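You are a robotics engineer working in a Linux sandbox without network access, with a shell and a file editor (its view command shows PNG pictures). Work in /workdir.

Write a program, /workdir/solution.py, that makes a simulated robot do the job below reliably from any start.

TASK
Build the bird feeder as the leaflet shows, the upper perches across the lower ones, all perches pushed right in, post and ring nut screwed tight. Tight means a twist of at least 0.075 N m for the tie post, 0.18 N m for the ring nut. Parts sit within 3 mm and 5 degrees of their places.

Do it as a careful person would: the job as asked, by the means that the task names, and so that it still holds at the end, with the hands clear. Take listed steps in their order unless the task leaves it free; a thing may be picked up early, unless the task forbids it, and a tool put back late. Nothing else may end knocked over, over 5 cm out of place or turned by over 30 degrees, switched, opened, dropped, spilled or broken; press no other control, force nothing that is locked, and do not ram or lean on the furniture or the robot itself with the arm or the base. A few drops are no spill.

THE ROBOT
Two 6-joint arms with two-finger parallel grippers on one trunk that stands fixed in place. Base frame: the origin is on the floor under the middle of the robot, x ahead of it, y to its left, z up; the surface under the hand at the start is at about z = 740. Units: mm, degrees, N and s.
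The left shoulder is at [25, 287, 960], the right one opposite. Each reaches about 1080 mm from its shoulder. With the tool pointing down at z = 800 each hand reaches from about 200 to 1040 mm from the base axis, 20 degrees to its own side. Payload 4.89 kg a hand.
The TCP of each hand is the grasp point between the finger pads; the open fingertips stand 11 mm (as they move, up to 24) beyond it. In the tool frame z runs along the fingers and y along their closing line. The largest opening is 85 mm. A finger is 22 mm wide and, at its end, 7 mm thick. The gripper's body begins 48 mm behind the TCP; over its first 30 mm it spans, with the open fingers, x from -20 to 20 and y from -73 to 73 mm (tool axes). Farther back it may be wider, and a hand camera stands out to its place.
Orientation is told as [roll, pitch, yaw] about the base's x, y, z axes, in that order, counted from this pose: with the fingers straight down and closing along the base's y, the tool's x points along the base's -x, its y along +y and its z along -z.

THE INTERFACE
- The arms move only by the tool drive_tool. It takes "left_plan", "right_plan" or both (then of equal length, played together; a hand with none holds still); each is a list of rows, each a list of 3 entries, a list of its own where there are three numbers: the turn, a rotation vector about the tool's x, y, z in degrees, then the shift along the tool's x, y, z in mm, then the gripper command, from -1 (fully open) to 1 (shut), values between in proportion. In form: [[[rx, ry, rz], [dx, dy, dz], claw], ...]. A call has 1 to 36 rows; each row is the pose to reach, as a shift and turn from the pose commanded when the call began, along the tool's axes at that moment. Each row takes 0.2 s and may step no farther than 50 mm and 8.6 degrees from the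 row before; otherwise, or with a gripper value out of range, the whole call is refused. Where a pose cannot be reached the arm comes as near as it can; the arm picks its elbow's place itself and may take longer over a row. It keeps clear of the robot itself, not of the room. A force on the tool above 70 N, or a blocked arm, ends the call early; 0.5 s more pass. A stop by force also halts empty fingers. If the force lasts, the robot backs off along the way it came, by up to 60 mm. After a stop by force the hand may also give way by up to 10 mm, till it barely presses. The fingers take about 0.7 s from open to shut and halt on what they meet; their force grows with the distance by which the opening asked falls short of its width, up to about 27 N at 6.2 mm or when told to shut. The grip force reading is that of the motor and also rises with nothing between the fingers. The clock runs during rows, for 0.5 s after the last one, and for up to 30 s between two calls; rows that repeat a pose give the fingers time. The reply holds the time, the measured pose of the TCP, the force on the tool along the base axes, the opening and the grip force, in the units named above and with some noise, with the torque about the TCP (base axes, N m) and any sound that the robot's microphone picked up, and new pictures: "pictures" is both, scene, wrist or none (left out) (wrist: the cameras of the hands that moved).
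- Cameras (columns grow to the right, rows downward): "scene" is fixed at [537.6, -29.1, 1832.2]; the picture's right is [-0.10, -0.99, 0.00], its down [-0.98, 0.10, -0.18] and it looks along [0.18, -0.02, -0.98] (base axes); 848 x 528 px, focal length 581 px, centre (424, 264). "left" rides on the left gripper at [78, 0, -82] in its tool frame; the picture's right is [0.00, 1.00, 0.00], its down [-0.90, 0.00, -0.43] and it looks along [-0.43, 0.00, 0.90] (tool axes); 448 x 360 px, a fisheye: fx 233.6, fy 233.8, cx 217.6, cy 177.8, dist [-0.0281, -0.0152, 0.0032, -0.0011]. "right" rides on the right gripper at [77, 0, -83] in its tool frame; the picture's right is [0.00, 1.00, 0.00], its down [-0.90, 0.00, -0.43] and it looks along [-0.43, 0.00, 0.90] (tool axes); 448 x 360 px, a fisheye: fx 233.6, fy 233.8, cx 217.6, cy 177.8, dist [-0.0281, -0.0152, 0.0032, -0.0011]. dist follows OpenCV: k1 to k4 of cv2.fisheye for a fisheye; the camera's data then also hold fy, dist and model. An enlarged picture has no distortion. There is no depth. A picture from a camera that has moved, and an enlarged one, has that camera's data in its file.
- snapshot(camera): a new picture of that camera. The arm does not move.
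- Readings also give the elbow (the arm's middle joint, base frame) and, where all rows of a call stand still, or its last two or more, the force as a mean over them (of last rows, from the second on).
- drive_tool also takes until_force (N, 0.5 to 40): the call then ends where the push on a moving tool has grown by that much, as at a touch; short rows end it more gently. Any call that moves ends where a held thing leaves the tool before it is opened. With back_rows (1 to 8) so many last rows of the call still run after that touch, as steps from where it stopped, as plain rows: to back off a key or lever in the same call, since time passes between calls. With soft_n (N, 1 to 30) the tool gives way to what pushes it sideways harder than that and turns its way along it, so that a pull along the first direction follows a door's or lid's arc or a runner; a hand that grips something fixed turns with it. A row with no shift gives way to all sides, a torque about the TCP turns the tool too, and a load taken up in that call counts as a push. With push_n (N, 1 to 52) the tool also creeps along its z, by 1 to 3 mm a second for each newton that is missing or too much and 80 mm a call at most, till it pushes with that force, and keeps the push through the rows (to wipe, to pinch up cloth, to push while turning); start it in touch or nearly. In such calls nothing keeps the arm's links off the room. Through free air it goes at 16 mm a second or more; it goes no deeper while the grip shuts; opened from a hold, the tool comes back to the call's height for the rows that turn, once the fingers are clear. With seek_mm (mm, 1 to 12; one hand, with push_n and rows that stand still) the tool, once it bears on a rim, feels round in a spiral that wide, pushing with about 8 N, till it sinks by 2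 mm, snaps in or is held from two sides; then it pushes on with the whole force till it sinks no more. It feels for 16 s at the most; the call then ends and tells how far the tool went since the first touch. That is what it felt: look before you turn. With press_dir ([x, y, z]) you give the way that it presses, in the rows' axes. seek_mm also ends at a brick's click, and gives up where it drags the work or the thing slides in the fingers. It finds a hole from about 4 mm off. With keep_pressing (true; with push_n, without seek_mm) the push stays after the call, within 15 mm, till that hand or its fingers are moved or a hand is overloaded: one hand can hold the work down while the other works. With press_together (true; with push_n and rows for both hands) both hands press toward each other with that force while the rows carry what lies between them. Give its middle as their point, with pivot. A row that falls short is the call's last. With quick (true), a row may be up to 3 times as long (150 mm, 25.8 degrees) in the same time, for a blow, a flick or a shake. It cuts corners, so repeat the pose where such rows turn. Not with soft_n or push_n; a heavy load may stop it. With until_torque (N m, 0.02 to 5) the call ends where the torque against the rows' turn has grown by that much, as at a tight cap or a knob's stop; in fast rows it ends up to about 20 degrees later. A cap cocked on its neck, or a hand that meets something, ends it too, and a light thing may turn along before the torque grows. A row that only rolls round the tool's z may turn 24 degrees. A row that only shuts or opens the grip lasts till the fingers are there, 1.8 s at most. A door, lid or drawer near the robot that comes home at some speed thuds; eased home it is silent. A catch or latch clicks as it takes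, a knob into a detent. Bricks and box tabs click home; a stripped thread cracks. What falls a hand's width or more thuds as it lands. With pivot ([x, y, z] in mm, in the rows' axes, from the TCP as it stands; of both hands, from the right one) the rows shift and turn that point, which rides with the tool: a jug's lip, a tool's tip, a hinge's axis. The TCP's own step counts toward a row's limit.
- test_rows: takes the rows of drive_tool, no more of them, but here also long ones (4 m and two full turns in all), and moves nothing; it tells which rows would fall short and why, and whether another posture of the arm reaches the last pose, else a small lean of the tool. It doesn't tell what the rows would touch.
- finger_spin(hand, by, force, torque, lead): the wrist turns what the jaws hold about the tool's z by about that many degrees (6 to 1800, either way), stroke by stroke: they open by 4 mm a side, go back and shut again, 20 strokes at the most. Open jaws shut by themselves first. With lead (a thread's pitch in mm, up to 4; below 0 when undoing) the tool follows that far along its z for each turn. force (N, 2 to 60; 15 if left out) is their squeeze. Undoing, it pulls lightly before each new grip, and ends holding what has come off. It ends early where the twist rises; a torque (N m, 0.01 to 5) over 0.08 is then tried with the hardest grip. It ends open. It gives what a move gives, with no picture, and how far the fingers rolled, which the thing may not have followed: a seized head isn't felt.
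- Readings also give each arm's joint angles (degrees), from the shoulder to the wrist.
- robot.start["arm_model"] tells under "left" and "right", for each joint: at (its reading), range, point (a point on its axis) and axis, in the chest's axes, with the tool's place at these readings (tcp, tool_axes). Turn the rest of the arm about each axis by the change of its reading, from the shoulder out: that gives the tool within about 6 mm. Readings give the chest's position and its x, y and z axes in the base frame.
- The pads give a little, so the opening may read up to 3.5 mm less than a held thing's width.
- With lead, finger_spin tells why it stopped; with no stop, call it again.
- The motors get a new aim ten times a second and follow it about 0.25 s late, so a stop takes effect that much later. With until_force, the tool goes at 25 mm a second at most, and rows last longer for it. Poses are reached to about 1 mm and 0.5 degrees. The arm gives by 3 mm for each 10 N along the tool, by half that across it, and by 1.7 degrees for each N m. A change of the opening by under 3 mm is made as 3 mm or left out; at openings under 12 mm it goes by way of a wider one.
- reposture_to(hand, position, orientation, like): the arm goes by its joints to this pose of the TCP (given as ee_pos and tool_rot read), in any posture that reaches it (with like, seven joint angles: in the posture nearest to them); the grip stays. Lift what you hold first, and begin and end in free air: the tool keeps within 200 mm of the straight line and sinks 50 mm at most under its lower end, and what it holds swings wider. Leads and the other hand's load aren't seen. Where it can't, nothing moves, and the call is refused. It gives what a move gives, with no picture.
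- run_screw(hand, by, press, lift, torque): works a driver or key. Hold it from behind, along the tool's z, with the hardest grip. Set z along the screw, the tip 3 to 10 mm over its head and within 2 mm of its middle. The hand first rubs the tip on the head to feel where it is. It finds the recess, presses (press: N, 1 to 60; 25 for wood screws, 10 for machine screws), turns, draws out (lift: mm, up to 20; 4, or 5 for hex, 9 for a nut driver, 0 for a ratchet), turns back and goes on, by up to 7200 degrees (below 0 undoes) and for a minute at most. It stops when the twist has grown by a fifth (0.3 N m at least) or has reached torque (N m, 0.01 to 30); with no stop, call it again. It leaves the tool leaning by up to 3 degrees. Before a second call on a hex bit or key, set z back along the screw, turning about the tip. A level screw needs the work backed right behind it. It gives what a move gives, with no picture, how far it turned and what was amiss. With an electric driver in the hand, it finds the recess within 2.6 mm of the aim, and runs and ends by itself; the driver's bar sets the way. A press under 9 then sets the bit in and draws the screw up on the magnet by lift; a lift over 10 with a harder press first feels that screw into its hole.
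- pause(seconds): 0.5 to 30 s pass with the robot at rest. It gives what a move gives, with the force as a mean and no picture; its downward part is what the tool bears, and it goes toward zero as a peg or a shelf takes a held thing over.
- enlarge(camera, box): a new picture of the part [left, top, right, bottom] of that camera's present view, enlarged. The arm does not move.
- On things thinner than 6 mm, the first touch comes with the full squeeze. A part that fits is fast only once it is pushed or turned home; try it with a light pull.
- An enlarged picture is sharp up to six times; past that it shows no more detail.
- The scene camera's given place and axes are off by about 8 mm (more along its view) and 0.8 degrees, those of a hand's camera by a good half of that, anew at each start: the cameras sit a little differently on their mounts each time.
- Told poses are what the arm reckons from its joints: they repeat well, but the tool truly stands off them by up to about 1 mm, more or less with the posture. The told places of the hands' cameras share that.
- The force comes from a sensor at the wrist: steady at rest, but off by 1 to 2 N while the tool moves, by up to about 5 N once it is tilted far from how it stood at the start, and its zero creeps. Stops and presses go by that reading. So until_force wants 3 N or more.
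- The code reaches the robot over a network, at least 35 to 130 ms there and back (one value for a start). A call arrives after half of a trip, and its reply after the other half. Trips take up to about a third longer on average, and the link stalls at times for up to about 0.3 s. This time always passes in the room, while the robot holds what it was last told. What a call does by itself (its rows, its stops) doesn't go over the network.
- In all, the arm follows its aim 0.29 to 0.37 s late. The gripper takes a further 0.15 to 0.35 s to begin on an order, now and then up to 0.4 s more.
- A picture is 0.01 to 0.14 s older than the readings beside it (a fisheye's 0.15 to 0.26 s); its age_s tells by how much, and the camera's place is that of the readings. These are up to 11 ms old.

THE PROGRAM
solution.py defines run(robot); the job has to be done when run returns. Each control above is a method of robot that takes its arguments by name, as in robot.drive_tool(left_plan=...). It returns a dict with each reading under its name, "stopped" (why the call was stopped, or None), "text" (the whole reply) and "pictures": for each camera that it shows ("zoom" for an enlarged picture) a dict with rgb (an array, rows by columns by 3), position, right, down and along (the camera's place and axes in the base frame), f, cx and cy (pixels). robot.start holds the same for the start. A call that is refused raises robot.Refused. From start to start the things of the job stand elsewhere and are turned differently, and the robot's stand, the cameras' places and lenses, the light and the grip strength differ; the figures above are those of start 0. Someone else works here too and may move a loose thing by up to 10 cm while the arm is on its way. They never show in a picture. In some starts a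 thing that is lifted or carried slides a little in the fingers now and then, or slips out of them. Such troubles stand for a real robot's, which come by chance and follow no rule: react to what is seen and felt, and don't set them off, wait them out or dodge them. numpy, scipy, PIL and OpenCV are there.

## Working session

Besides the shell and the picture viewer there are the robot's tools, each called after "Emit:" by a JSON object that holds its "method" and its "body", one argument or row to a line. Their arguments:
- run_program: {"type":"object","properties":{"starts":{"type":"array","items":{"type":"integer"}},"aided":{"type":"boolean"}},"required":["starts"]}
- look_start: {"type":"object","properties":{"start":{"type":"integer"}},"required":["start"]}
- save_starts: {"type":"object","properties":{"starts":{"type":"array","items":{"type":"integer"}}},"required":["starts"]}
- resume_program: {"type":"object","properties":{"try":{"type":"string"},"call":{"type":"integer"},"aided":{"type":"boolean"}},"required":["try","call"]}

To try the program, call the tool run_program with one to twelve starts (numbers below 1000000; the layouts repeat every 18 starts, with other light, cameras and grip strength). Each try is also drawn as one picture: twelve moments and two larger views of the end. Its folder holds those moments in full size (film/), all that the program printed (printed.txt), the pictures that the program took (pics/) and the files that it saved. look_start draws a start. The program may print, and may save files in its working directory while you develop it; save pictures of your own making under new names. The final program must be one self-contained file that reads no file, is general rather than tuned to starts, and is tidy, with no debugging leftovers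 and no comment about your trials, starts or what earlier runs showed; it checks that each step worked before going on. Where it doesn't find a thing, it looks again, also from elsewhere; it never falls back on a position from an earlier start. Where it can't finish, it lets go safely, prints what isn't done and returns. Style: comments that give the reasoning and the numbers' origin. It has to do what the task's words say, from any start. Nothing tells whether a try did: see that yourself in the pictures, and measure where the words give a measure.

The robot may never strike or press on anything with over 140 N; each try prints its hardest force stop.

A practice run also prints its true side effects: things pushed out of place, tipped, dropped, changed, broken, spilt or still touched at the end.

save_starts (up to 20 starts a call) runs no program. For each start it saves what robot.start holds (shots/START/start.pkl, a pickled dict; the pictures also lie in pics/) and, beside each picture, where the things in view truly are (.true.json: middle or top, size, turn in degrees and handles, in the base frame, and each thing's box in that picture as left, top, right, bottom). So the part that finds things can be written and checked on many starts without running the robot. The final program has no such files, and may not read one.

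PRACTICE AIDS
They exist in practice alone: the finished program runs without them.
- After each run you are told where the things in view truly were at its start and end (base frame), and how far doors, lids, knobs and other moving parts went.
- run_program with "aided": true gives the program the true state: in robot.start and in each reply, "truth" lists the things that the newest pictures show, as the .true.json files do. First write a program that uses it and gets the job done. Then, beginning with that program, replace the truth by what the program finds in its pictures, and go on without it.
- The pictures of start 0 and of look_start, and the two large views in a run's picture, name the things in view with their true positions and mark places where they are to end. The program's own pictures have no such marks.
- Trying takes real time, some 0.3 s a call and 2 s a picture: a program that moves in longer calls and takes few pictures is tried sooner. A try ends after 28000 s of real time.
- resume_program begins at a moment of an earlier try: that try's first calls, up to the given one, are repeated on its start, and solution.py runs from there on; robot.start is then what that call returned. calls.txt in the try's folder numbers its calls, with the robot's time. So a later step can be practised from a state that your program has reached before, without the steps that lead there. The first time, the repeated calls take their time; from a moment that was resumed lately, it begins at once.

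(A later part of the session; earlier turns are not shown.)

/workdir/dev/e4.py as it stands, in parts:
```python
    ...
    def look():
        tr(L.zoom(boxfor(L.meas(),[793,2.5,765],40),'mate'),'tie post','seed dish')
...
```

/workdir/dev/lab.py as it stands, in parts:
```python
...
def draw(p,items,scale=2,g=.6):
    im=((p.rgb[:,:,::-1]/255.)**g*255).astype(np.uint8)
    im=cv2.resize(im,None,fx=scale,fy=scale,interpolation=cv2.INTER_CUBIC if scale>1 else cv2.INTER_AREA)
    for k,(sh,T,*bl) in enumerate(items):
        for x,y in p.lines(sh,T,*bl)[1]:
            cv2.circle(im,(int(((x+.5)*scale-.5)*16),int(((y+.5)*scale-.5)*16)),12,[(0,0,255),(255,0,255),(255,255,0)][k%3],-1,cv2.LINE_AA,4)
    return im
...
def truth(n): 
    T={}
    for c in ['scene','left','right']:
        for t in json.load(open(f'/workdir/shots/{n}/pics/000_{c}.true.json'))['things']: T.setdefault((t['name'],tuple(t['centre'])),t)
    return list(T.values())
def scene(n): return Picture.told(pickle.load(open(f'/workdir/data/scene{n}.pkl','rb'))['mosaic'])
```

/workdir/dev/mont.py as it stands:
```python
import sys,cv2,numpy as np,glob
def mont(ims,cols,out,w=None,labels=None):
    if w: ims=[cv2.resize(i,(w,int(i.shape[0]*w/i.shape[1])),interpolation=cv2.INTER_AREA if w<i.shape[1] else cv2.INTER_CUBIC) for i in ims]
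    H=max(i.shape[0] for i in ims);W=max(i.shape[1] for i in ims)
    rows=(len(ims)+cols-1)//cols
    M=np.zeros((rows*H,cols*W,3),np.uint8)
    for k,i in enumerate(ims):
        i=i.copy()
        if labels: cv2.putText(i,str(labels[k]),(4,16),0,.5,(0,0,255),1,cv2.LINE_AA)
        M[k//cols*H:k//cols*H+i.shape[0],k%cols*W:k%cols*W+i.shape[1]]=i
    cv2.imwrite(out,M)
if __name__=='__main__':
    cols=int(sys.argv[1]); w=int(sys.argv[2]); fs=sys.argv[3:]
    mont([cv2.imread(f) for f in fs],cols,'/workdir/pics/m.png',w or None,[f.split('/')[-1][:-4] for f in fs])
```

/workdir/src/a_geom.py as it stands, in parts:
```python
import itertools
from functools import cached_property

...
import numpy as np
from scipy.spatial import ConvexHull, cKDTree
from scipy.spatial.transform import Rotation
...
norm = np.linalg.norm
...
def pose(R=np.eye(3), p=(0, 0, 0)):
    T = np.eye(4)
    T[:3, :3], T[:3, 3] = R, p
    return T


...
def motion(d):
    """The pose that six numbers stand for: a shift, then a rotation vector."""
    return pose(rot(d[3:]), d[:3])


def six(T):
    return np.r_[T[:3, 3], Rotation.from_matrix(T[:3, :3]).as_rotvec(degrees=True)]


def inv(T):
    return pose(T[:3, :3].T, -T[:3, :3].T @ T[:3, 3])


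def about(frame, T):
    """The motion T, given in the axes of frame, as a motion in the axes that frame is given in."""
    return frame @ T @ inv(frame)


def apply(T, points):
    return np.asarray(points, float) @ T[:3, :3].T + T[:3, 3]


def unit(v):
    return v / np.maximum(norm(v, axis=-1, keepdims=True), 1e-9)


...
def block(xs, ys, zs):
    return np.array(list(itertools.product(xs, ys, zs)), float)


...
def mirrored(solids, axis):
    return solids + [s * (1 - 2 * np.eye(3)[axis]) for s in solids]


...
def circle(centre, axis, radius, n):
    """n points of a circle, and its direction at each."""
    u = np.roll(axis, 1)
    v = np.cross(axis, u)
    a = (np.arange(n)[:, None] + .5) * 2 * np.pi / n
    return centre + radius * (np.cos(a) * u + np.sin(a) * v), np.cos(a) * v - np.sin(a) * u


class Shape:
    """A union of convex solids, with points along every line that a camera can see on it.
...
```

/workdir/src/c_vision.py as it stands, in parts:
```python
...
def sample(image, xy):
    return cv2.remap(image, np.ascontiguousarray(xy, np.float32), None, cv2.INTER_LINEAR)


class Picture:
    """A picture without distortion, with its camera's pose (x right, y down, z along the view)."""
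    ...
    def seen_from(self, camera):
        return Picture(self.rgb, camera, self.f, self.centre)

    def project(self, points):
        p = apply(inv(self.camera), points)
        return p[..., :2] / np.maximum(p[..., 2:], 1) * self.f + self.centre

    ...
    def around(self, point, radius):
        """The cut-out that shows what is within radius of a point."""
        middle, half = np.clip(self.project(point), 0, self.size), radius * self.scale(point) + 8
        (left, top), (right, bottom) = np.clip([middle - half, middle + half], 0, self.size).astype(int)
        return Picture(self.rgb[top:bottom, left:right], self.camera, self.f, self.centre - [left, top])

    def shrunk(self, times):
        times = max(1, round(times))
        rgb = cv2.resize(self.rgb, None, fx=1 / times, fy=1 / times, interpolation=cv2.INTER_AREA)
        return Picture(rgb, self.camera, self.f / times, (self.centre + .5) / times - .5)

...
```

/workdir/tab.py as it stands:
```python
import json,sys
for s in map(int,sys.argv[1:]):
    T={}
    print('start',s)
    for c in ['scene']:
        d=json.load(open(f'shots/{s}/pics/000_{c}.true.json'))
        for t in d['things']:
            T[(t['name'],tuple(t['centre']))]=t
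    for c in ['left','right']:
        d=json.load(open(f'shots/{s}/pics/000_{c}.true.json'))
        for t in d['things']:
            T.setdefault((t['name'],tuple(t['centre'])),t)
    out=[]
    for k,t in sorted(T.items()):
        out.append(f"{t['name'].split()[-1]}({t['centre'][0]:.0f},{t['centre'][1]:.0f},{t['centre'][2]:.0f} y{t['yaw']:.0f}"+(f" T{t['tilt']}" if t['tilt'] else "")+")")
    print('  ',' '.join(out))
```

```bash
cd /workdir; cat dev/base0.py dev/lab.py; cat dev/o11.py dev/o12.py
```

```text
import numpy as np, pickle, time
from scipy.spatial.transform import Rotation as Rot
np.set_printoptions(precision=2, suppress=True, linewidth=200)
DOWN = np.diag([-1.0, 1.0, -1.0])
def pose(R=np.eye(3), p=(0,0,0)):
    T=np.eye(4); T[:3,:3]=R; T[:3,3]=p; return T
def rot(v): return Rot.from_rotvec(np.asarray(v,float),degrees=True).as_matrix()
def rotvec(R): return Rot.from_matrix(R).as_rotvec(degrees=True)
def inv(T): return pose(T[:3,:3].T,-T[:3,:3].T@T[:3,3])
def toolR(yaw=0,tilt=0):
    # tilt>0: fingers point away from the camera side (body leans to the camera side)
    return rot([0,0,yaw])@rot([0,-tilt,0])@DOWN
LOG=[]
class Arm:
    def __init__(s,robot,side):
        s.r=robot; s.side=side; s.last=robot.start; s.cmd=s.meas(); s.grip=1-2*s.last[side+'_finger_gap']/85.1 if s.last[side+'_finger_gap']<84 else -1
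    def meas(s):
        return pose(Rot.from_euler('xyz',s.last[s.side+'_tool_rot'],degrees=True).as_matrix()@DOWN,s.last[s.side+'_ee_pos'])
    def get(s,k): return np.array(s.last[s.side+'_'+k])
    def rows(s,T,step=40,ang=8):
        D=inv(s.cmd)@T; rv=rotvec(D[:3,:3]); d=D[:3,3]
        n=int(max(1,np.ceil(np.linalg.norm(d)/step),np.ceil(np.linalg.norm(rv)/ang)))
        return [[list(map(float,rv*k/n)),list(map(float,d*k/n)),float(s.grip)] for k in range(1,n+1)]
    def move(s,T,step=40,ang=8,hold=1,show=False,**kw):
        while True:
            rows=s.rows(T,step,ang)
            if len(rows)+hold<=36: break
            rows=rows[:30]
            s.last=s.r.drive_tool(**{s.side+'_plan':rows})
            s.cmd=s.cmd@pose(rot(rows[-1][0]),rows[-1][1])
        rows+=[rows[-1]]*hold
        s.last=s.r.drive_tool(**{s.side+'_plan':rows},**kw)
        s.cmd=T.copy()
        E=inv(T)@s.meas()
        if s.last['stopped'] or np.linalg.norm(E[:3,3])>3: s.cmd=s.meas()
        print(f"{s.last['time_s']:.1f}",s.side,'to',T[:3,3],'err',s.meas()[:3,3]-T[:3,3],rotvec(E[:3,:3]),'F',s.get('contact_force'),'M',s.get('wrist_torque'),'gap',s.get('finger_gap'),s.get('gripper_force'),s.last['stopped'] or '')
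        if show or s.last['stopped']: print('   >>',[l for l in s.last['text'].split('\n') if not l.startswith(('left_','right_','chest','time'))])
        return s.last
    def gap(s,mm):
        s.grip=float(np.clip(1-2*mm/85,-1,1))
        s.last=s.r.drive_tool(**{s.side+'_plan':[[[0,0,0],[0,0,0],s.grip]]*2})
        print(f"{s.last['time_s']:.1f}",s.side,'gap',mm,'->',s.get('finger_gap'),s.get('gripper_force'),'F',s.get('contact_force'),s.last['stopped'] or '')
    def zoom(s,box,tag='',cam=None):
        r=s.r.enlarge(camera=cam or s.side,box=[int(b) for b in box])
        LOG.append(dict(tag=tag,cam=cam or s.side,box=box,pic=r['pictures']['zoom'],tool=s.meas(),gap=float(s.get('finger_gap')),truth=r.get('truth')))
        return r
    def snap(s,tag='',cam=None):
        r=s.r.snapshot(camera=cam or s.side); print(r.keys())
        LOG.append(dict(tag=tag,cam=cam or s.side,box=None,pic=r['pictures'][cam or s.side],tool=s.meas(),gap=float(s.get('finger_gap')),truth=r.get('truth')))
        return r
CAM=pose(np.array([[0,1,0],[-.902,0,-.431],[-.431,0,.902]]).T,[77,0,-83])
def view_pose(target,dist,yaw,tilt):
    R=toolR(yaw,tilt); a=R@CAM[:3,2]
    return pose(R,np.array(target)-a*dist-R@CAM[:3,3])
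def save(): pickle.dump(LOG,open('log.pkl','wb'))
ZERO=np.array([[-1.,0,0],[0,0,-1],[0,-1,0]]).T
MIR=np.diag([1.,-1,1,1])
def ik(side,T):
    if side=='right': T=MIR@T@MIR
    W=T[:3,3]-242*T[:3,2]-[60,420,960]
    r=np.hypot(*W[:2]); psi=np.arctan2(W[1],W[0])+np.arcsin(134/r)
    A=rot([0,0,-np.degrees(psi)])
    th,q5,q6=Rot.from_matrix(A@T[:3,:3]@ZERO.T).as_euler('YXY')
    W=A@W; u,v=W[0]-100*np.cos(th),W[2]+100*np.sin(th)
    c=(u*u+v*v-425**2-392**2)/(2*425*392)
    if c>np.cos(np.radians(12)): return None
    q3=np.arccos(c); q2=np.arctan2(u,v)-np.arctan2(392*np.sin(q3),425+392*np.cos(q3))
    q=np.degrees([-psi,q2,q3,(q2+q3-th+1.3)%(2*np.pi)-1.3,q5,q6])
    if abs(q[5])>170 or not 20<q[4]<160: return None
    return q
def fk(side,q):
    q1,q2,q3,q4,q5,q6=q
    A=rot([0,0,-q1]); p=np.array([60,420,960.])+A@([0,-134,0]+rot([0,q2,0])@[0,0,425]+rot([0,q2+q3,0])@[0,0,392]+rot([0,q2+q3-q4,0])@[100,0,0])
    R=A@rot([0,q2+q3-q4,0])@rot([q5,0,0])@rot([0,q6,0])@ZERO
    T=pose(R,p+242*R[:,2])
    return MIR@T@MIR if side=='right' else T
def jmove(s,T):
    q0=ik(s.side,s.cmd); q1=ik(s.side,T)
    if q0 is None: q0=s.get('joint angles')[[0,1,3,4,5,6]]
    if q1 is None: print('unreachable',T[:3,3]); return False
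    n=1
    while True:
        P=[s.cmd]+[fk(s.side,q0+(q1-q0)*k/n) for k in range(1,n)]+[T]
        if all(np.linalg.norm(b[:3,3]-a[:3,3])<48 and np.linalg.norm(rotvec(a[:3,:3].T@b[:3,:3]))<8.3 for a,b in zip(P,P[1:])): break
        n+=1
    P=P[1:]+[T]
    while P:
        c,P=P[:36],P[36:]
        rows=[[list(map(float,rotvec((inv(s.cmd)@X)[:3,:3]))),list(map(float,(inv(s.cmd)@X)[:3,3])),float(s.grip)] for X in c]
        s.last=s.r.drive_tool(**{s.side+'_plan':rows}); s.cmd=c[-1].copy()
        if s.last['stopped']: print(s.last['stopped']); s.cmd=s.meas(); return False
    print(f"{s.last['time_s']:.1f}",s.side,'jto',T[:3,3],'err',s.meas()[:3,3]-T[:3,3],rotvec((inv(T)@s.meas())[:3,:3]),s.get('joint angles')[[0,1,3,4,5,6]]-q1)
    return True
Arm.jmove=jmove
def boxfor(T,tgt,half):
    c=inv(T@CAM)@np.r_[tgt,1]
    xs=np.array([[c[0]+a*half,c[1]+b*half] for a,b in[(-1,0),(1,0),(0,-1),(0,1)]])/c[2]
    r=np.linalg.norm(xs,axis=1); t=np.arctan(r); td=t*(1-.0281*t**2-.0152*t**4)
    px=xs*(td/r)[:,None]*233.6+[217.6,177.8]
    return [px[0,0],px[2,1],px[1,0],px[3,1]]
def survey(A,tgt,dist,half,views,tag):
    for yaw,tilt in views:
        T=view_pose(tgt,dist,yaw,tilt)
        if ik(A.side,T) is None: print('skip',tag,yaw,tilt); continue
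        if A.jmove(T): A.zoom(boxfor(T,tgt,half),tag)
def show(r):
    print('   >>',r['stopped'],[l for l in r['text'].split('\n') if not l.startswith(('left_','right_','chest','time'))],{k:v for k,v in r.items() if not k.startswith(('left_','right_','chest','time','text','truth','pictures','stopped','arm_model'))})
def tr(r,*names):
    print('   truth',[(t['name'],t['centre'],t['yaw'],t['tilt']) for t in r.get('truth',[]) if t['name'] in names])
def state(A):
    print(f"   {A.last['time_s']:.1f}",A.side,A.get('ee_pos'),A.get('tool_rot'),'F',A.get('contact_force'),'M',A.get('wrist_torque'),'gap',A.get('finger_gap'),A.get('gripper_force'),'q6',A.get('joint angles')[6])
"""offline helpers on top of the real sources"""
import sys,pickle,inspect,glob,json,time,os
sys.path.insert(0,'/workdir/dev')
from mont import mont
for _f in sorted(glob.glob('/workdir/src/[a-y]_*.py')): exec(compile(open(_f).read(),_f,'exec'))
np.set_printoptions(precision=2,suppress=True,linewidth=200)
def draw(p,items,scale=2,g=.6):
    im=((p.rgb[:,:,::-1]/255.)**g*255).astype(np.uint8)
    im=cv2.resize(im,None,fx=scale,fy=scale,interpolation=cv2.INTER_CUBIC if scale>1 else cv2.INTER_AREA)
    for k,(sh,T,*bl) in enumerate(items):
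        for x,y in p.lines(sh,T,*bl)[1]:
            cv2.circle(im,(int(((x+.5)*scale-.5)*16),int(((y+.5)*scale-.5)*16)),12,[(0,0,255),(255,0,255),(255,255,0)][k%3],-1,cv2.LINE_AA,4)
    return im
def defaults(fn): return {k:float(v.default) for k,v in inspect.signature(fn).parameters.items()}
def shapefit(fn,par,free,pics,Ts,iters=(4,3,3,2,2,2),view_sigma=(.5,.5,.5,.3,.3,.3),blockers=None):
    par=dict(par); T0=[T.copy() for T in Ts]; Ts=list(Ts); n=len(free); m=len(pics); p0=np.array([par[k] for k in free])
    for r in iters:
        sh=fn(**par); D=[]
        for k in free:
            s2=fn(**{**par,k:par[k]+.004})
            f=lambda s:np.c_[s.points,s.radii,np.abs(s.directions)]
            dist,j=cKDTree(f(s2)).query(f(sh))
            D.append(np.where(dist[:,None]<.02,np.c_[s2.points[j]-sh.points,s2.radii[j]-sh.radii]/.004,0))
        D=np.array(D).reshape(n,len(sh.points),4); Js=[];O=[];S=[]
        for v,(p,T) in enumerate(zip(pics,Ts)):
            P,xy,ac,l,idx=p.lines(sh,T,blockers[v] if blockers else ()); o,s=p.edges_near(xy,ac,r)
            J=np.zeros((len(o),n+6*m)); J[:,n+6*v:n+6*v+6]=np.c_[l,np.radians(np.cross(P-T[:3,3],l))]
            side=unit(np.cross(sh.directions[idx]@T[:3,:3].T,P-p.eye))
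            J[:,:n]=np.einsum('knj,nj->nk',D[:,idx,:3],l@T[:3,:3])+D[:,idx,3].T*(side*l).sum(1)[:,None]
            Js.append(J);O.append(o);S.append(s)
        J=np.vstack(Js);o=np.concatenate(O);s=np.concatenate(S)
        pr=np.r_[np.full(n,1.),np.tile(1/np.array(view_sigma)**2,m)]
        cur=np.r_[np.array([par[k] for k in free])-p0,np.concatenate([np.r_[T[:3,3]-A[:3,3],six(T@inv(A))[3:]] for T,A in zip(Ts,T0)])]
        d=np.zeros(J.shape[1])
        for it in range(5):
            w=s**2/(1+((o-J@d)/(r*.3))**2)**2
            H=J.T@(J*w[:,None])+np.diag(pr)
            # a common pose offset is free
            C=np.kron(np.ones((m,m))/m,np.diag(1/np.array(view_sigma)**2))*.995
            H[n:,n:]-=C; g=pr*cur; g[n:]-=C@cur[n:]
            d=np.linalg.solve(H,J.T@(w*o)-g)
        for i,k in enumerate(free): par[k]+=d[i]
        Ts=[about(shift(T[:3,3]),motion(d[n+6*v:n+6*v+6]))@T for v,T in enumerate(Ts)]
    sd=np.sqrt(np.diag(np.linalg.inv(H)))
    print(' '.join(f'{k}={par[k]:.2f}({sd[i]:.2f})' for i,k in enumerate(free)),'score',np.mean(s*np.exp(-o**2)))
    return par,Ts
M0={'left':motion(np.array([-2.65,7.33,3.43,-0.43,-0.38,-0.15])),'right':motion(np.array([-0.41,1.68,-3.71,0.03,-0.16,-0.18]))}
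def logpics(run,ids):
    L=pickle.load(open(f'/workdir/runs/{run}/log.pkl','rb')); out=[]
    for i in ids:
        p=Picture.told(L[i]['pic']); out.append(p.seen_from(p.camera@M0[L[i]['cam']]))
    return out
def truth(n): 
    T={}
    for c in ['scene','left','right']:
        for t in json.load(open(f'/workdir/shots/{n}/pics/000_{c}.true.json'))['things']: T.setdefault((t['name'],tuple(t['centre'])),t)
    return list(T.values())
def scene(n): return Picture.told(pickle.load(open(f'/workdir/data/scene{n}.pkl','rb'))['mosaic'])
from lab import *
K={k.name:k for k in KINDS}
out=pickle.load(open('../data/poses.pkl','rb'))
ims=[]
for n in map(int,sys.argv[1:]):
    cam,things=out[n]; S=scene(n).seen_from(cam); tr=truth(n); D=things[0][1][:3,3]
    within=lambda p: D[0]-210<p[0]<1250 and abs(p[1]-D[1])<600
    known=[]; line=[]
    for k in [LEAFLET]+KINDS:
        t0=time.time(); fs=find(S,k,k.count,known,within); known+=[(k.shape,f.pose) for f in fs]
        s=''
        for f in fs:
            c=apply(f.pose,k.shape.middle); e=[norm(c-t['centre']) for t in tr if k.name in t['name'] and (k.name!='port' or 'collar' not in t['name'])]
            s+=f' {f.merit:.2f}'+(f'!{min(e):.0f}' if e and min(e)>6 else '')
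        line.append(f'{k.name[:4]}{s}'+(' MISSING' if len(fs)<k.count else '')+f' ({time.time()-t0:.1f})')
    print(n,*line,flush=True)
    ims.append(draw(S.around(D,520).shrunk(2),known,1))
    pickle.dump([T for _,T in known],open(f'../data/found{n}.pkl','wb'))
mont(ims[:2],2,'../pics/m.png',1000)
from lab import *
K={k.name:k for k in KINDS}
out=pickle.load(open('../data/poses.pkl','rb'))
ims=[];lab=[]
for n,idx in [(0,[-1,-2,-4]),(3,[-1,-3]),(4,[-1,-3]),(5,[-1]),(13,[-1,-4]),(15,[-3]),(1,[-3])]:
    S=scene(n).seen_from(out[n][0]); F=pickle.load(open(f'../data/found{n}.pkl','rb'))
    for i in idx:
        k={-1:TUBE,-2:TUBE,-3:POST,-4:WASHER}[i]; c=apply(F[i],k.shape.middle)
        p=S.around(c,k.shape.radius+30); ims.append(draw(p,[(k.shape,F[i])],330/p.size.max())); lab.append(f'{n} {c.round()}')
mont(ims,6,'../pics/m.png',None,lab)
```

```bash
cd /workdir; ls start0/pics; python3 tab.py 0; cat dev/mont.py; cat dev/e5.py
```

```text
000_left.json
000_left.png
000_right.json
000_right.png
000_scene.json
000_scene.png
start 0
   roof(940,-343,765 y176 T13) port(680,87,754 y24) port(700,375,763 y79) port(715,118,752 y38 T90) port(783,351,763 y136) perch(661,-253,762 y-85) perch(703,-249,762 y-85) perch(745,-245,762 y-85) perch(787,-241,762 y-85) collar(874,362,781 y66) collar(881,211,781 y-30) washer(766,-360,753 y-103) dish(792,3,754 y-99) tube(754,194,769 y-92) tube(772,281,769 y72) post(776,-402,866 y-85)
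import sys,cv2,numpy as np,glob
def mont(ims,cols,out,w=None,labels=None):
    if w: ims=[cv2.resize(i,(w,int(i.shape[0]*w/i.shape[1])),interpolation=cv2.INTER_AREA if w<i.shape[1] else cv2.INTER_CUBIC) for i in ims]
    H=max(i.shape[0] for i in ims);W=max(i.shape[1] for i in ims)
    rows=(len(ims)+cols-1)//cols
    M=np.zeros((rows*H,cols*W,3),np.uint8)
    for k,i in enumerate(ims):
        i=i.copy()
        if labels: cv2.putText(i,str(labels[k]),(4,16),0,.5,(0,0,255),1,cv2.LINE_AA)
        M[k//cols*H:k//cols*H+i.shape[0],k%cols*W:k%cols*W+i.shape[1]]=i
    cv2.imwrite(out,M)
if __name__=='__main__':
    cols=int(sys.argv[1]); w=int(sys.argv[2]); fs=sys.argv[3:]
    mont([cv2.imread(f) for f in fs],cols,'/workdir/pics/m.png',w or None,[f.split('/')[-1][:-4] for f in fs])
def run(robot):
    L=Arm(robot,'left'); R=Arm(robot,'right')
    import io,contextlib
    with contextlib.redirect_stdout(io.StringIO()):
        for A,s in((L,1),(R,-1)):
            A.jmove(pose(DOWN,[350,400*s,980]))
    out=dict(full=robot.snapshot(camera='scene')['pictures']['scene'],tiles={})
    for i in range(4):
        for j in range(4):
            r=robot.enlarge(camera='scene',box=[212*i,132*j,212*i+212,132*j+132]); out['tiles'][i,j]=r['pictures']['zoom']
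    pickle.dump(out,open('tiles.pkl','wb'))
```

View /workdir/start0/pics/000_scene.png

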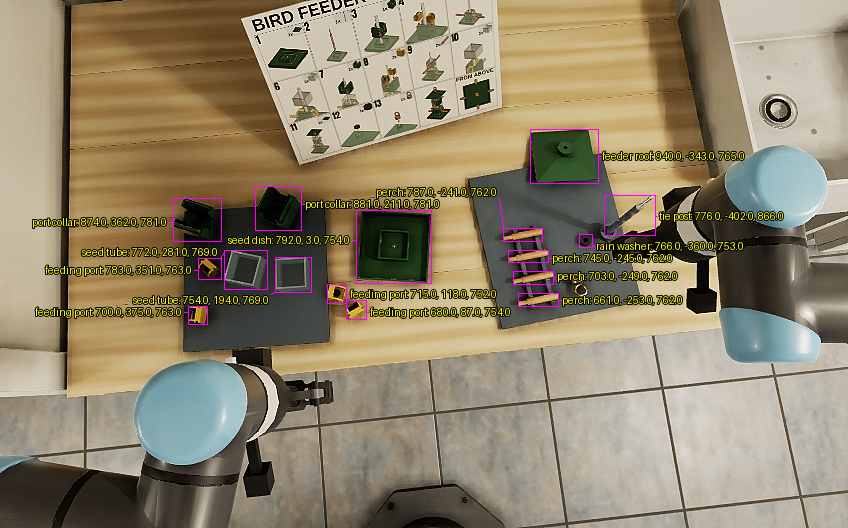

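```bash
cd /workdir/dev; cat > o13.py <<'E'
from lab import *
out=pickle.load(open('../data/poses.pkl','rb'))
ims=[]
for n in range(18):
    cam,things=out[n]; S=scene(n).seen_from(cam).shrunk(4); D=things[0][1][:3,3]
    xs=np.arange(1200,480,-3.);ys=np.arange(800,-620,-3.)
    P=np.stack(np.broadcast_arrays(xs[:,None],ys[None],740.),-1)
    im=sample(S.rgb,S.project(P))
    im=((im[:,:,::-1]/255.)**.7*255).astype(np.uint8).copy()
    for s in (1,-1):
        for r in (800,900):
            cv2.circle(im,(int((800-420*s)/3),int((1200-60)/3)),int(r/3),(0,0,255) if r==900 else (255,0,0),1)
    ims.append(im)
mont(ims,3,'../pics/m.png',None,list(range(18)))
E
python3 o13.py
```

```text
(no output)
```

View /workdir/pics/m.png

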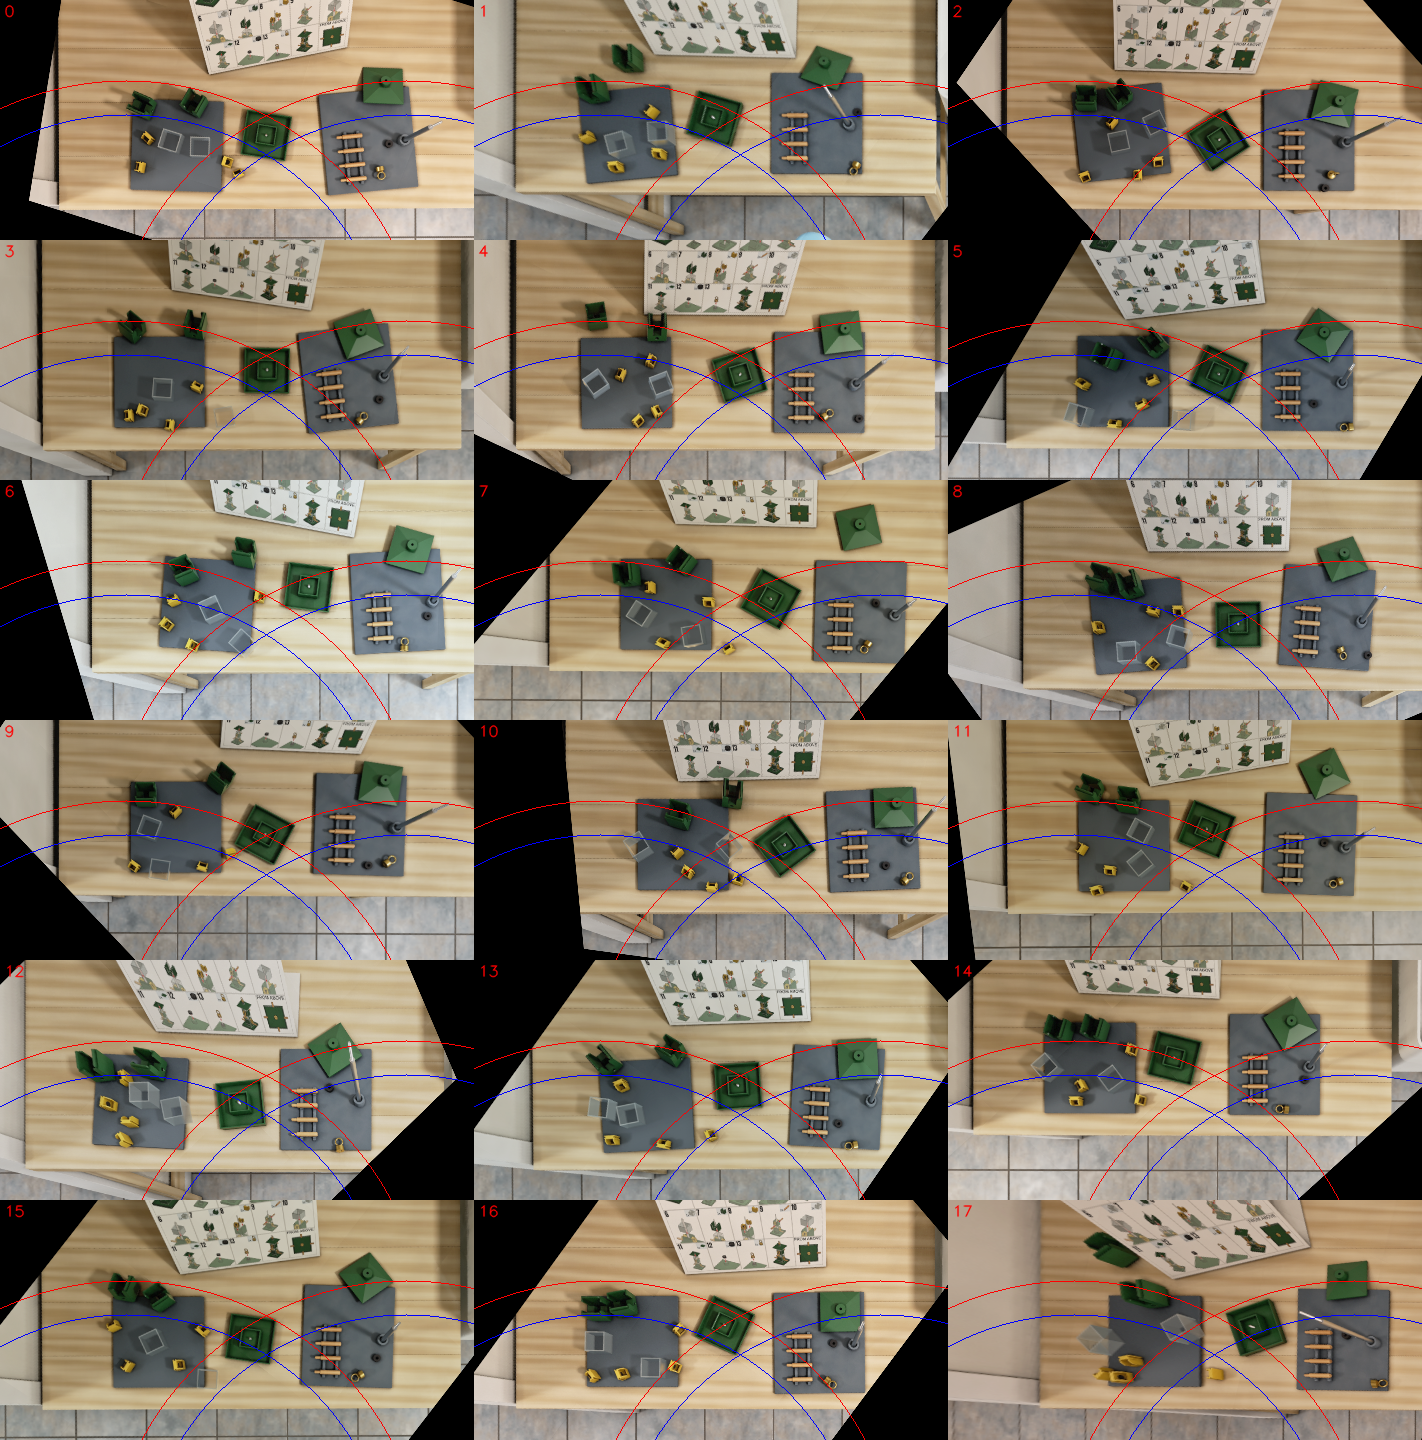

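```bash
cd /workdir; cat > src/d_arm.py <<'E'
# ---------------------------------------------------------------------- arms
# Link lengths are those of robot.start["arm_model"]; the right arm is the left one's mirror image.
# The program works out the joints itself, so that it knows where the wrist and forearm go.

LEFT, RIGHT = 1, -1
DOWN = np.diag([-1.0, 1, -1])
PAN = np.array([60, 420, 960.0])
STRAIGHT = np.array([[-1.0, 0, 0], [0, 0, -1], [0, -1, 0]])  # the tool's axes with all joints at zero
# The joints' ranges less a margin; that also keeps the elbow and the wrist off their singular postures.
LOWEST, HIGHEST = np.array([[-120, -85, 14, -55, 22, -166], [120, 105, 155, 262, 158, 166]])
BALL = 56  # radius of the balls that enclose the arm's links
WIDEST = 85


class Trouble(Exception):
    """Something did not go as planned; the step is tried again after a new look."""


def swivel(axis, degrees):
    a, K = np.radians(degrees)[..., None, None], np.cross(np.eye(3), axis)
    return np.eye(3) + np.sin(a) * K + (1 - np.cos(a)) * (K @ K)


def mirror(side, poses):
    flip = np.array([1, side, 1, 1])
    return poses * flip * flip[:, None]


def joints_for(side, tools):
    """Joint angles, elbow up, for any array of tool poses; NaN where the arm does not reach."""
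    tools = mirror(side, tools)
    x, y, z = np.moveaxis(tools[..., :3, 3] - 242 * tools[..., :3, 2] - PAN, -1, 0)
    with np.errstate(invalid="ignore"):
        out = np.sqrt(x * x + y * y - 134 ** 2)
        pan = -np.arctan2(y, x) - np.arctan2(134, out)
        R = swivel(Z, np.degrees(pan)) @ tools[..., :3, :3] @ STRAIGHT
        pitch = np.arctan2(R[..., 0, 1], R[..., 2, 1])
        u, v = out - 100 * np.cos(pitch), z + 100 * np.sin(pitch)
        elbow = np.arccos((u * u + v * v - 425 ** 2 - 392 ** 2) / (2 * 425 * 392))
        lift = np.arctan2(u, v) - np.arctan2(392 * np.sin(elbow), 425 + 392 * np.cos(elbow))
        q = np.degrees(np.stack([pan, lift, elbow, (lift + elbow - pitch + 1.3) % (2 * np.pi) - 1.3,
                                 np.arccos(R[..., 1, 1]), np.arctan2(R[..., 1, 0], -R[..., 1, 2])], -1))
    return np.where(((q > LOWEST) & (q < HIGHEST)).all(-1, keepdims=True), q, np.nan)


def forward(side, q):
    """The tool's pose and the centres of the arm's balls, for any array of joint angles."""
    pan, lift, elbow, pitch, yaw, roll = np.moveaxis(q, -1, 0)
    plane = swivel(Z, -pan)
    upper, fore, link = (plane @ swivel(Y, a) for a in (lift, lift + elbow, lift + elbow - pitch))
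    R = link @ swivel(X, yaw) @ swivel(Y, roll) @ STRAIGHT
    aside = 134 * plane[..., 1]
    legs = [(425 * upper[..., 2], 5), (aside, 2), (392 * fore[..., 2], 6), (-aside, 2), (100 * link[..., 0], 2), (50 * R[..., 2], 1)]
    balls = (PAN - aside)[..., None, :] + np.cumsum(np.stack([leg / n for leg, n in legs for _ in range(n)], -2), -2)
    tools = np.zeros(pan.shape + (4, 4))
    tools[..., :3, :3], tools[..., :3, 3], tools[..., 3, 3] = R, balls[..., -1, :] + 192 * R[..., 2], 1
    return mirror(side, tools), balls * [1, side, 1]


def fingertip(gap):
    """How far the fingertips stand beyond the TCP: 11 mm when open, 24 mm when nearly shut."""
    return 24 - 13 * (max(gap / 2 - 4.6, 0) / 37.9) ** 2.1


def hand_boxes(narrow, wide):
    """(low, high) corners, in tool axes and on the +y side, of the hand as it moves between two openings."""
    inner, outer, near, far = narrow / 2, wide / 2, fingertip(wide), fingertip(narrow)
    return np.array([[(-11, inner, near - 37.5), (11, outer + 7.5, far)],  # pad
                     [(-8, inner + 7, near - 37.5), (8, outer + 15, far - 12)],  # back of the finger
                     [(-19.5, inner + 1.5, near - 60), (19.5, outer + 31, far - 38.5)],  # knuckle
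                     [(-20, -75, -85), (20, 61 + .28 * outer, -48)],  # palm and linkage
                     [(-38, -38, -142), (38, 38, -78)],  # body
                     [(37, -21, -125), (111, 21, -69)]])  # camera


@lru_cache(None)
def hand_shape(gap):
    return Shape(mirrored([block(*box.T) for box in hand_boxes(gap, gap)[:5]], 1), step=8)


def eased(steps):
    """Shares of a way that is so many full steps long, with shorter steps at both ends."""
    n = int(steps) + 3 if steps > 2 else int(steps) + 1
    weights = np.minimum(np.minimum(np.arange(n), np.arange(n)[::-1]) + 1, 3)
    return np.cumsum(weights) / weights.sum()


class Arm:
    """One arm with its hand and camera. load is the thing it holds, and hold is that thing's pose in tool axes."""

    def __init__(self, robot, side):
        self.robot, self.side, self.name = robot, side, "left" if side == LEFT else "right"
        self.read(robot.start)
        self.asked, self.load, self.hold = self.gap, None, None
        self.lens = {key: value for key, value in robot.start["pictures"][self.name].items() if key != "rgb"}
        self.camera = inv(self.tool) @ Picture.told(robot.start["pictures"][self.name]).camera
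        self.mount = np.eye(4)  # from the camera's told place to its true one, in tool axes

    def read(self, reply):
        position, angles, joints, self.gap, self.force, self.torque = (np.array(reply[f"{self.name}_{key}"]) for key in (
            "ee_pos", "tool_rot", "joint angles", "finger_gap", "contact_force", "wrist_torque"))
        self.tool = pose(Rotation.from_euler("xyz", angles, degrees=True).as_matrix() @ DOWN, position)
        self.joints = np.delete(joints, 2)  # the third reading is a joint that this arm does not have
        return reply

    def drive(self, poses, **options):
        """Goes through the poses; returns the last reply. Rows count from the measured pose, so errors do not add up."""
        while True:
            rows = [six(inv(self.tool) @ T) for T in poses[:36]]
            # Past half a turn a rotation vector flips, so a new call begins before that.
            rows = list(itertools.takewhile(lambda row: norm(row[3:]) < 170, rows))
            claw = float(np.clip(1 - 2 * self.asked / WIDEST, -1, 1))
            plan = [[row[3:].tolist(), row[:3].tolist(), claw] for row in rows]
            reply = self.read(self.robot.drive_tool(**{self.name + "_plan": plan}, **options))
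            reached, poses = poses[len(rows) - 1], poses[len(rows):]
            if self.load:
                self.load.pose = self.tool @ self.hold
            if reply["stopped"] or not poses or not self.is_at(reached, 6):
                return reply

    def is_at(self, target, mm):
        off = six(inv(self.tool) @ target)
        return norm(off[:3]) < mm and norm(off[3:]) < 1.4

    def line(self, target, step):
        """Poses along the straight way to a target; rows may be 50 mm and 8.6 degrees long, and these stay under that."""
        way = six(inv(self.tool) @ target)
        return [self.tool @ motion(way * share) for share in eased(max(norm(way[:3]) / step, norm(way[3:]) / 7))]

    def follow(self, poses):
        """Moves through free air. The last pose is repeated so that the arm is at rest when it is read."""
        reply = self.drive(poses + poses[-1:])
        if reply["stopped"] or not self.is_at(poses[-1], 8):
            raise Trouble(f"the {self.name} arm was stopped on its way ({reply['stopped'] or 'fell short'})")

    def move(self, target, step=25):
        self.follow(self.line(target, step))

    def feel(self, target, force, step):
        """Moves until the push has grown by force; returns the mm that are left of the way."""
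        way = unit(target[:3, 3] - self.tool[:3, 3])
        self.drive(self.line(target, step), until_force=force)
        return float((target[:3, 3] - self.tool[:3, 3]) @ way)

    def grip(self, gap):
        self.asked = gap
        self.drive([self.tool])

    def picture(self, point, radius):
        """An enlarged picture of what is within radius of a point."""
        x, y, z = apply(inv(self.tool @ self.mount @ self.camera), point)
        off_axis = np.arctan2(np.hypot(x, y), z)
        bent = off_axis * (1 + np.dot(self.lens["dist"], off_axis ** np.array([2, 4, 6, 8])))
        middle = np.array([self.lens["cx"], self.lens["cy"]]) + self.lens["f"] * bent * unit(np.array([x, y]))
        # A box of under 75 px would be enlarged more than six times, which shows no more.
        half = np.clip(self.lens["f"] * np.arctan(radius / norm([x, y, z])), 38, 150)
        middle = np.clip(middle, half, np.array([448, 360]) - half)
        box = np.r_[middle - half, middle + half].astype(int).tolist()
        told = Picture.told(self.robot.enlarge(camera=self.name, box=box)["pictures"]["zoom"])
        return told.seen_from(about(self.tool, self.mount) @ told.camera)
E
sed -i 's/from functools import cached_property/from functools import cached_property, lru_cache/; s/from scipy.spatial import ConvexHull, cKDTree/from scipy.sparse.csgraph import dijkstra\nfrom scipy.spatial import ConvexHull, cKDTree/' src/a_geom.py
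cd dev; cat > t1.py <<'E'
from lab import *
import base0
st=pickle.load(open('../shots/0/start.pkl','rb'))
print({k:(v if k!='rgb' else v.shape) for k,v in st['pictures']['left'].items()})
class Rb: start=st
for s in (1,-1):
    A=Arm(Rb,s); print(joints_for(s,A.tool),A.joints,forward(s,A.joints)[0][:3,3],A.tool[:3,3]); print(A.camera)
q=np.random.uniform(LOWEST,HIGHEST,(5,6)); q[:,1]=30;q[:,2]=80
T,b=forward(-1,q); print(joints_for(-1,T)-q, b.shape)
out=pickle.load(open('../data/poses.pkl','rb'))
for n in range(18):
    print(n,[(nm,T[2,:3].round(1).tolist()) for nm,T in out[n][1] if 'port' in nm and 'collar' not in nm and T[2,2]<.95])
print([nm for nm,T in out[0][1]])
print(open('../runs/006_start0/calls.txt').read()[:600])
E
python3 t1.py
```

```text
{'position': array([ 461.2,  155.2, 1174.7]), 'right': array([-0.,  1., -0.]), 'down': array([0.9 , 0.  , 0.43]), 'along': array([ 0.43, -0.  , -0.9 ]), 'f': 233.6, 'cx': 217.6, 'cy': 177.8, 'fy': 233.8, 'dist': array([-0.03, -0.02,  0.  , -0.  ]), 'model': 'fisheye', 'age_s': 0.224, 'rgb': (360, 448, 3)}
[14.76  5.53 91.52 97.05 90.   14.76] [14.7  5.5 91.6 97.1 90.  14.7] [ 538.39  155.96 1092.59] [ 538.4  155.4 1092.9]
[[  0.    -0.9   -0.43  77.2 ]
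 [  1.     0.    -0.    -0.2 ]
 [  0.    -0.43   0.9  -81.8 ]
 [  0.     0.     0.     1.  ]]
[ -6.97  16.67  84.18 100.87  90.2   -6.97] [ -7.   16.7  84.2 100.9  90.1  -7. ] [ 678.81 -361.4  1050.95] [ 678.7 -361.5 1051.4]
[[  0.    -0.9   -0.43  76.7 ]
 [  1.     0.     0.     0.71]
 [  0.    -0.43   0.9  -82.9 ]
 [  0.     0.     0.     1.  ]]
[[ 0. -0. -0. -0.  0.  0.]
 [-0.  0. -0. -0.  0. -0.]
 [ 0.  0. -0. -0. -0.  0.]
 [ 0. -0.  0.  0.  0.  0.]
 [ 0.  0. -0.  0.  0.  0.]] (5, 18, 3)
0 []
1 []
2 []
3 []
4 []
5 []
6 []
7 []
8 []
9 []
10 []
11 []
12 []
13 []
14 []
15 []
16 [('port', [-0.4, -0.1, 0.9])]
17 []
['dish', 'collar', 'port', 'perch', 'port', 'perch', 'tube', 'collar', 'port', 'perch', 'perch', 'tube', 'roof', 'washer', 'post']
1 1.6 s drive_tool
2 3.9 s drive_tool
3 4.0 s enlarge
4 5.8 s drive_tool
5 5.9 s enlarge
6 8.0 s drive_tool
7 8.1 s enlarge
8 10.7 s drive_tool
9 10.8 s enlarge
10 13.0 s drive_tool
11 13.1 s enlarge
12 14.9 s drive_tool
13 15.0 s enlarge
14 17.0 s drive_tool
15 18.3 s drive_tool
16 18.4 s enlarge
17 20.6 s drive_tool
18 20.7 s enlarge
19 22.9 s drive_tool
20 23.0 s enlarge
21 25.5 s drive_tool
22 25.6 s enlarge
23 28.1 s drive_tool
24 30.5 s drive_tool
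25 32.0 s drive_tool
26 32.4 s enlarge
27 36.5 s drive_tool
28 38.3 s drive_tool
29 38.4 s enlarge
30 40.2 s drive_tool
31 42.7 s drive_tool
3
```

```bash
cd /workdir/dev; ls ../src; cat > t1.py <<'E'
from lab import *
out=pickle.load(open('../data/poses.pkl','rb'))
ims=[];lab=[]
for n in (0,9,10,16):
    S=scene(n).seen_from(out[n][0])
    for t in truth(n):
        if t['name']=='feeding port' and t['tilt']>20:
            p=S.around(np.array(t['centre'],float),45); ims.append(draw(p,[],330/p.size.max())); lab.append(f"{n} {t['centre']} {t['tilt']}")
            F=pickle.load(open(f'../data/found{n}.pkl','rb'))
            print(n,[T[2,:3].round(2) for T in F if norm(T[:3,3]-t['centre'])<10])
mont(ims,5,'../pics/m.png',None,lab)
E
python3 t1.py
```

```text
a_geom.py
b_parts.py
c_vision.py
d_arm.py
0 [array([-0.98,  0.14,  0.11])]
9 [array([-0.98, -0.13, -0.12])]
10 [array([ 1., -0., -0.])]
16 [array([-0.9 ,  0.08,  0.44])]
```

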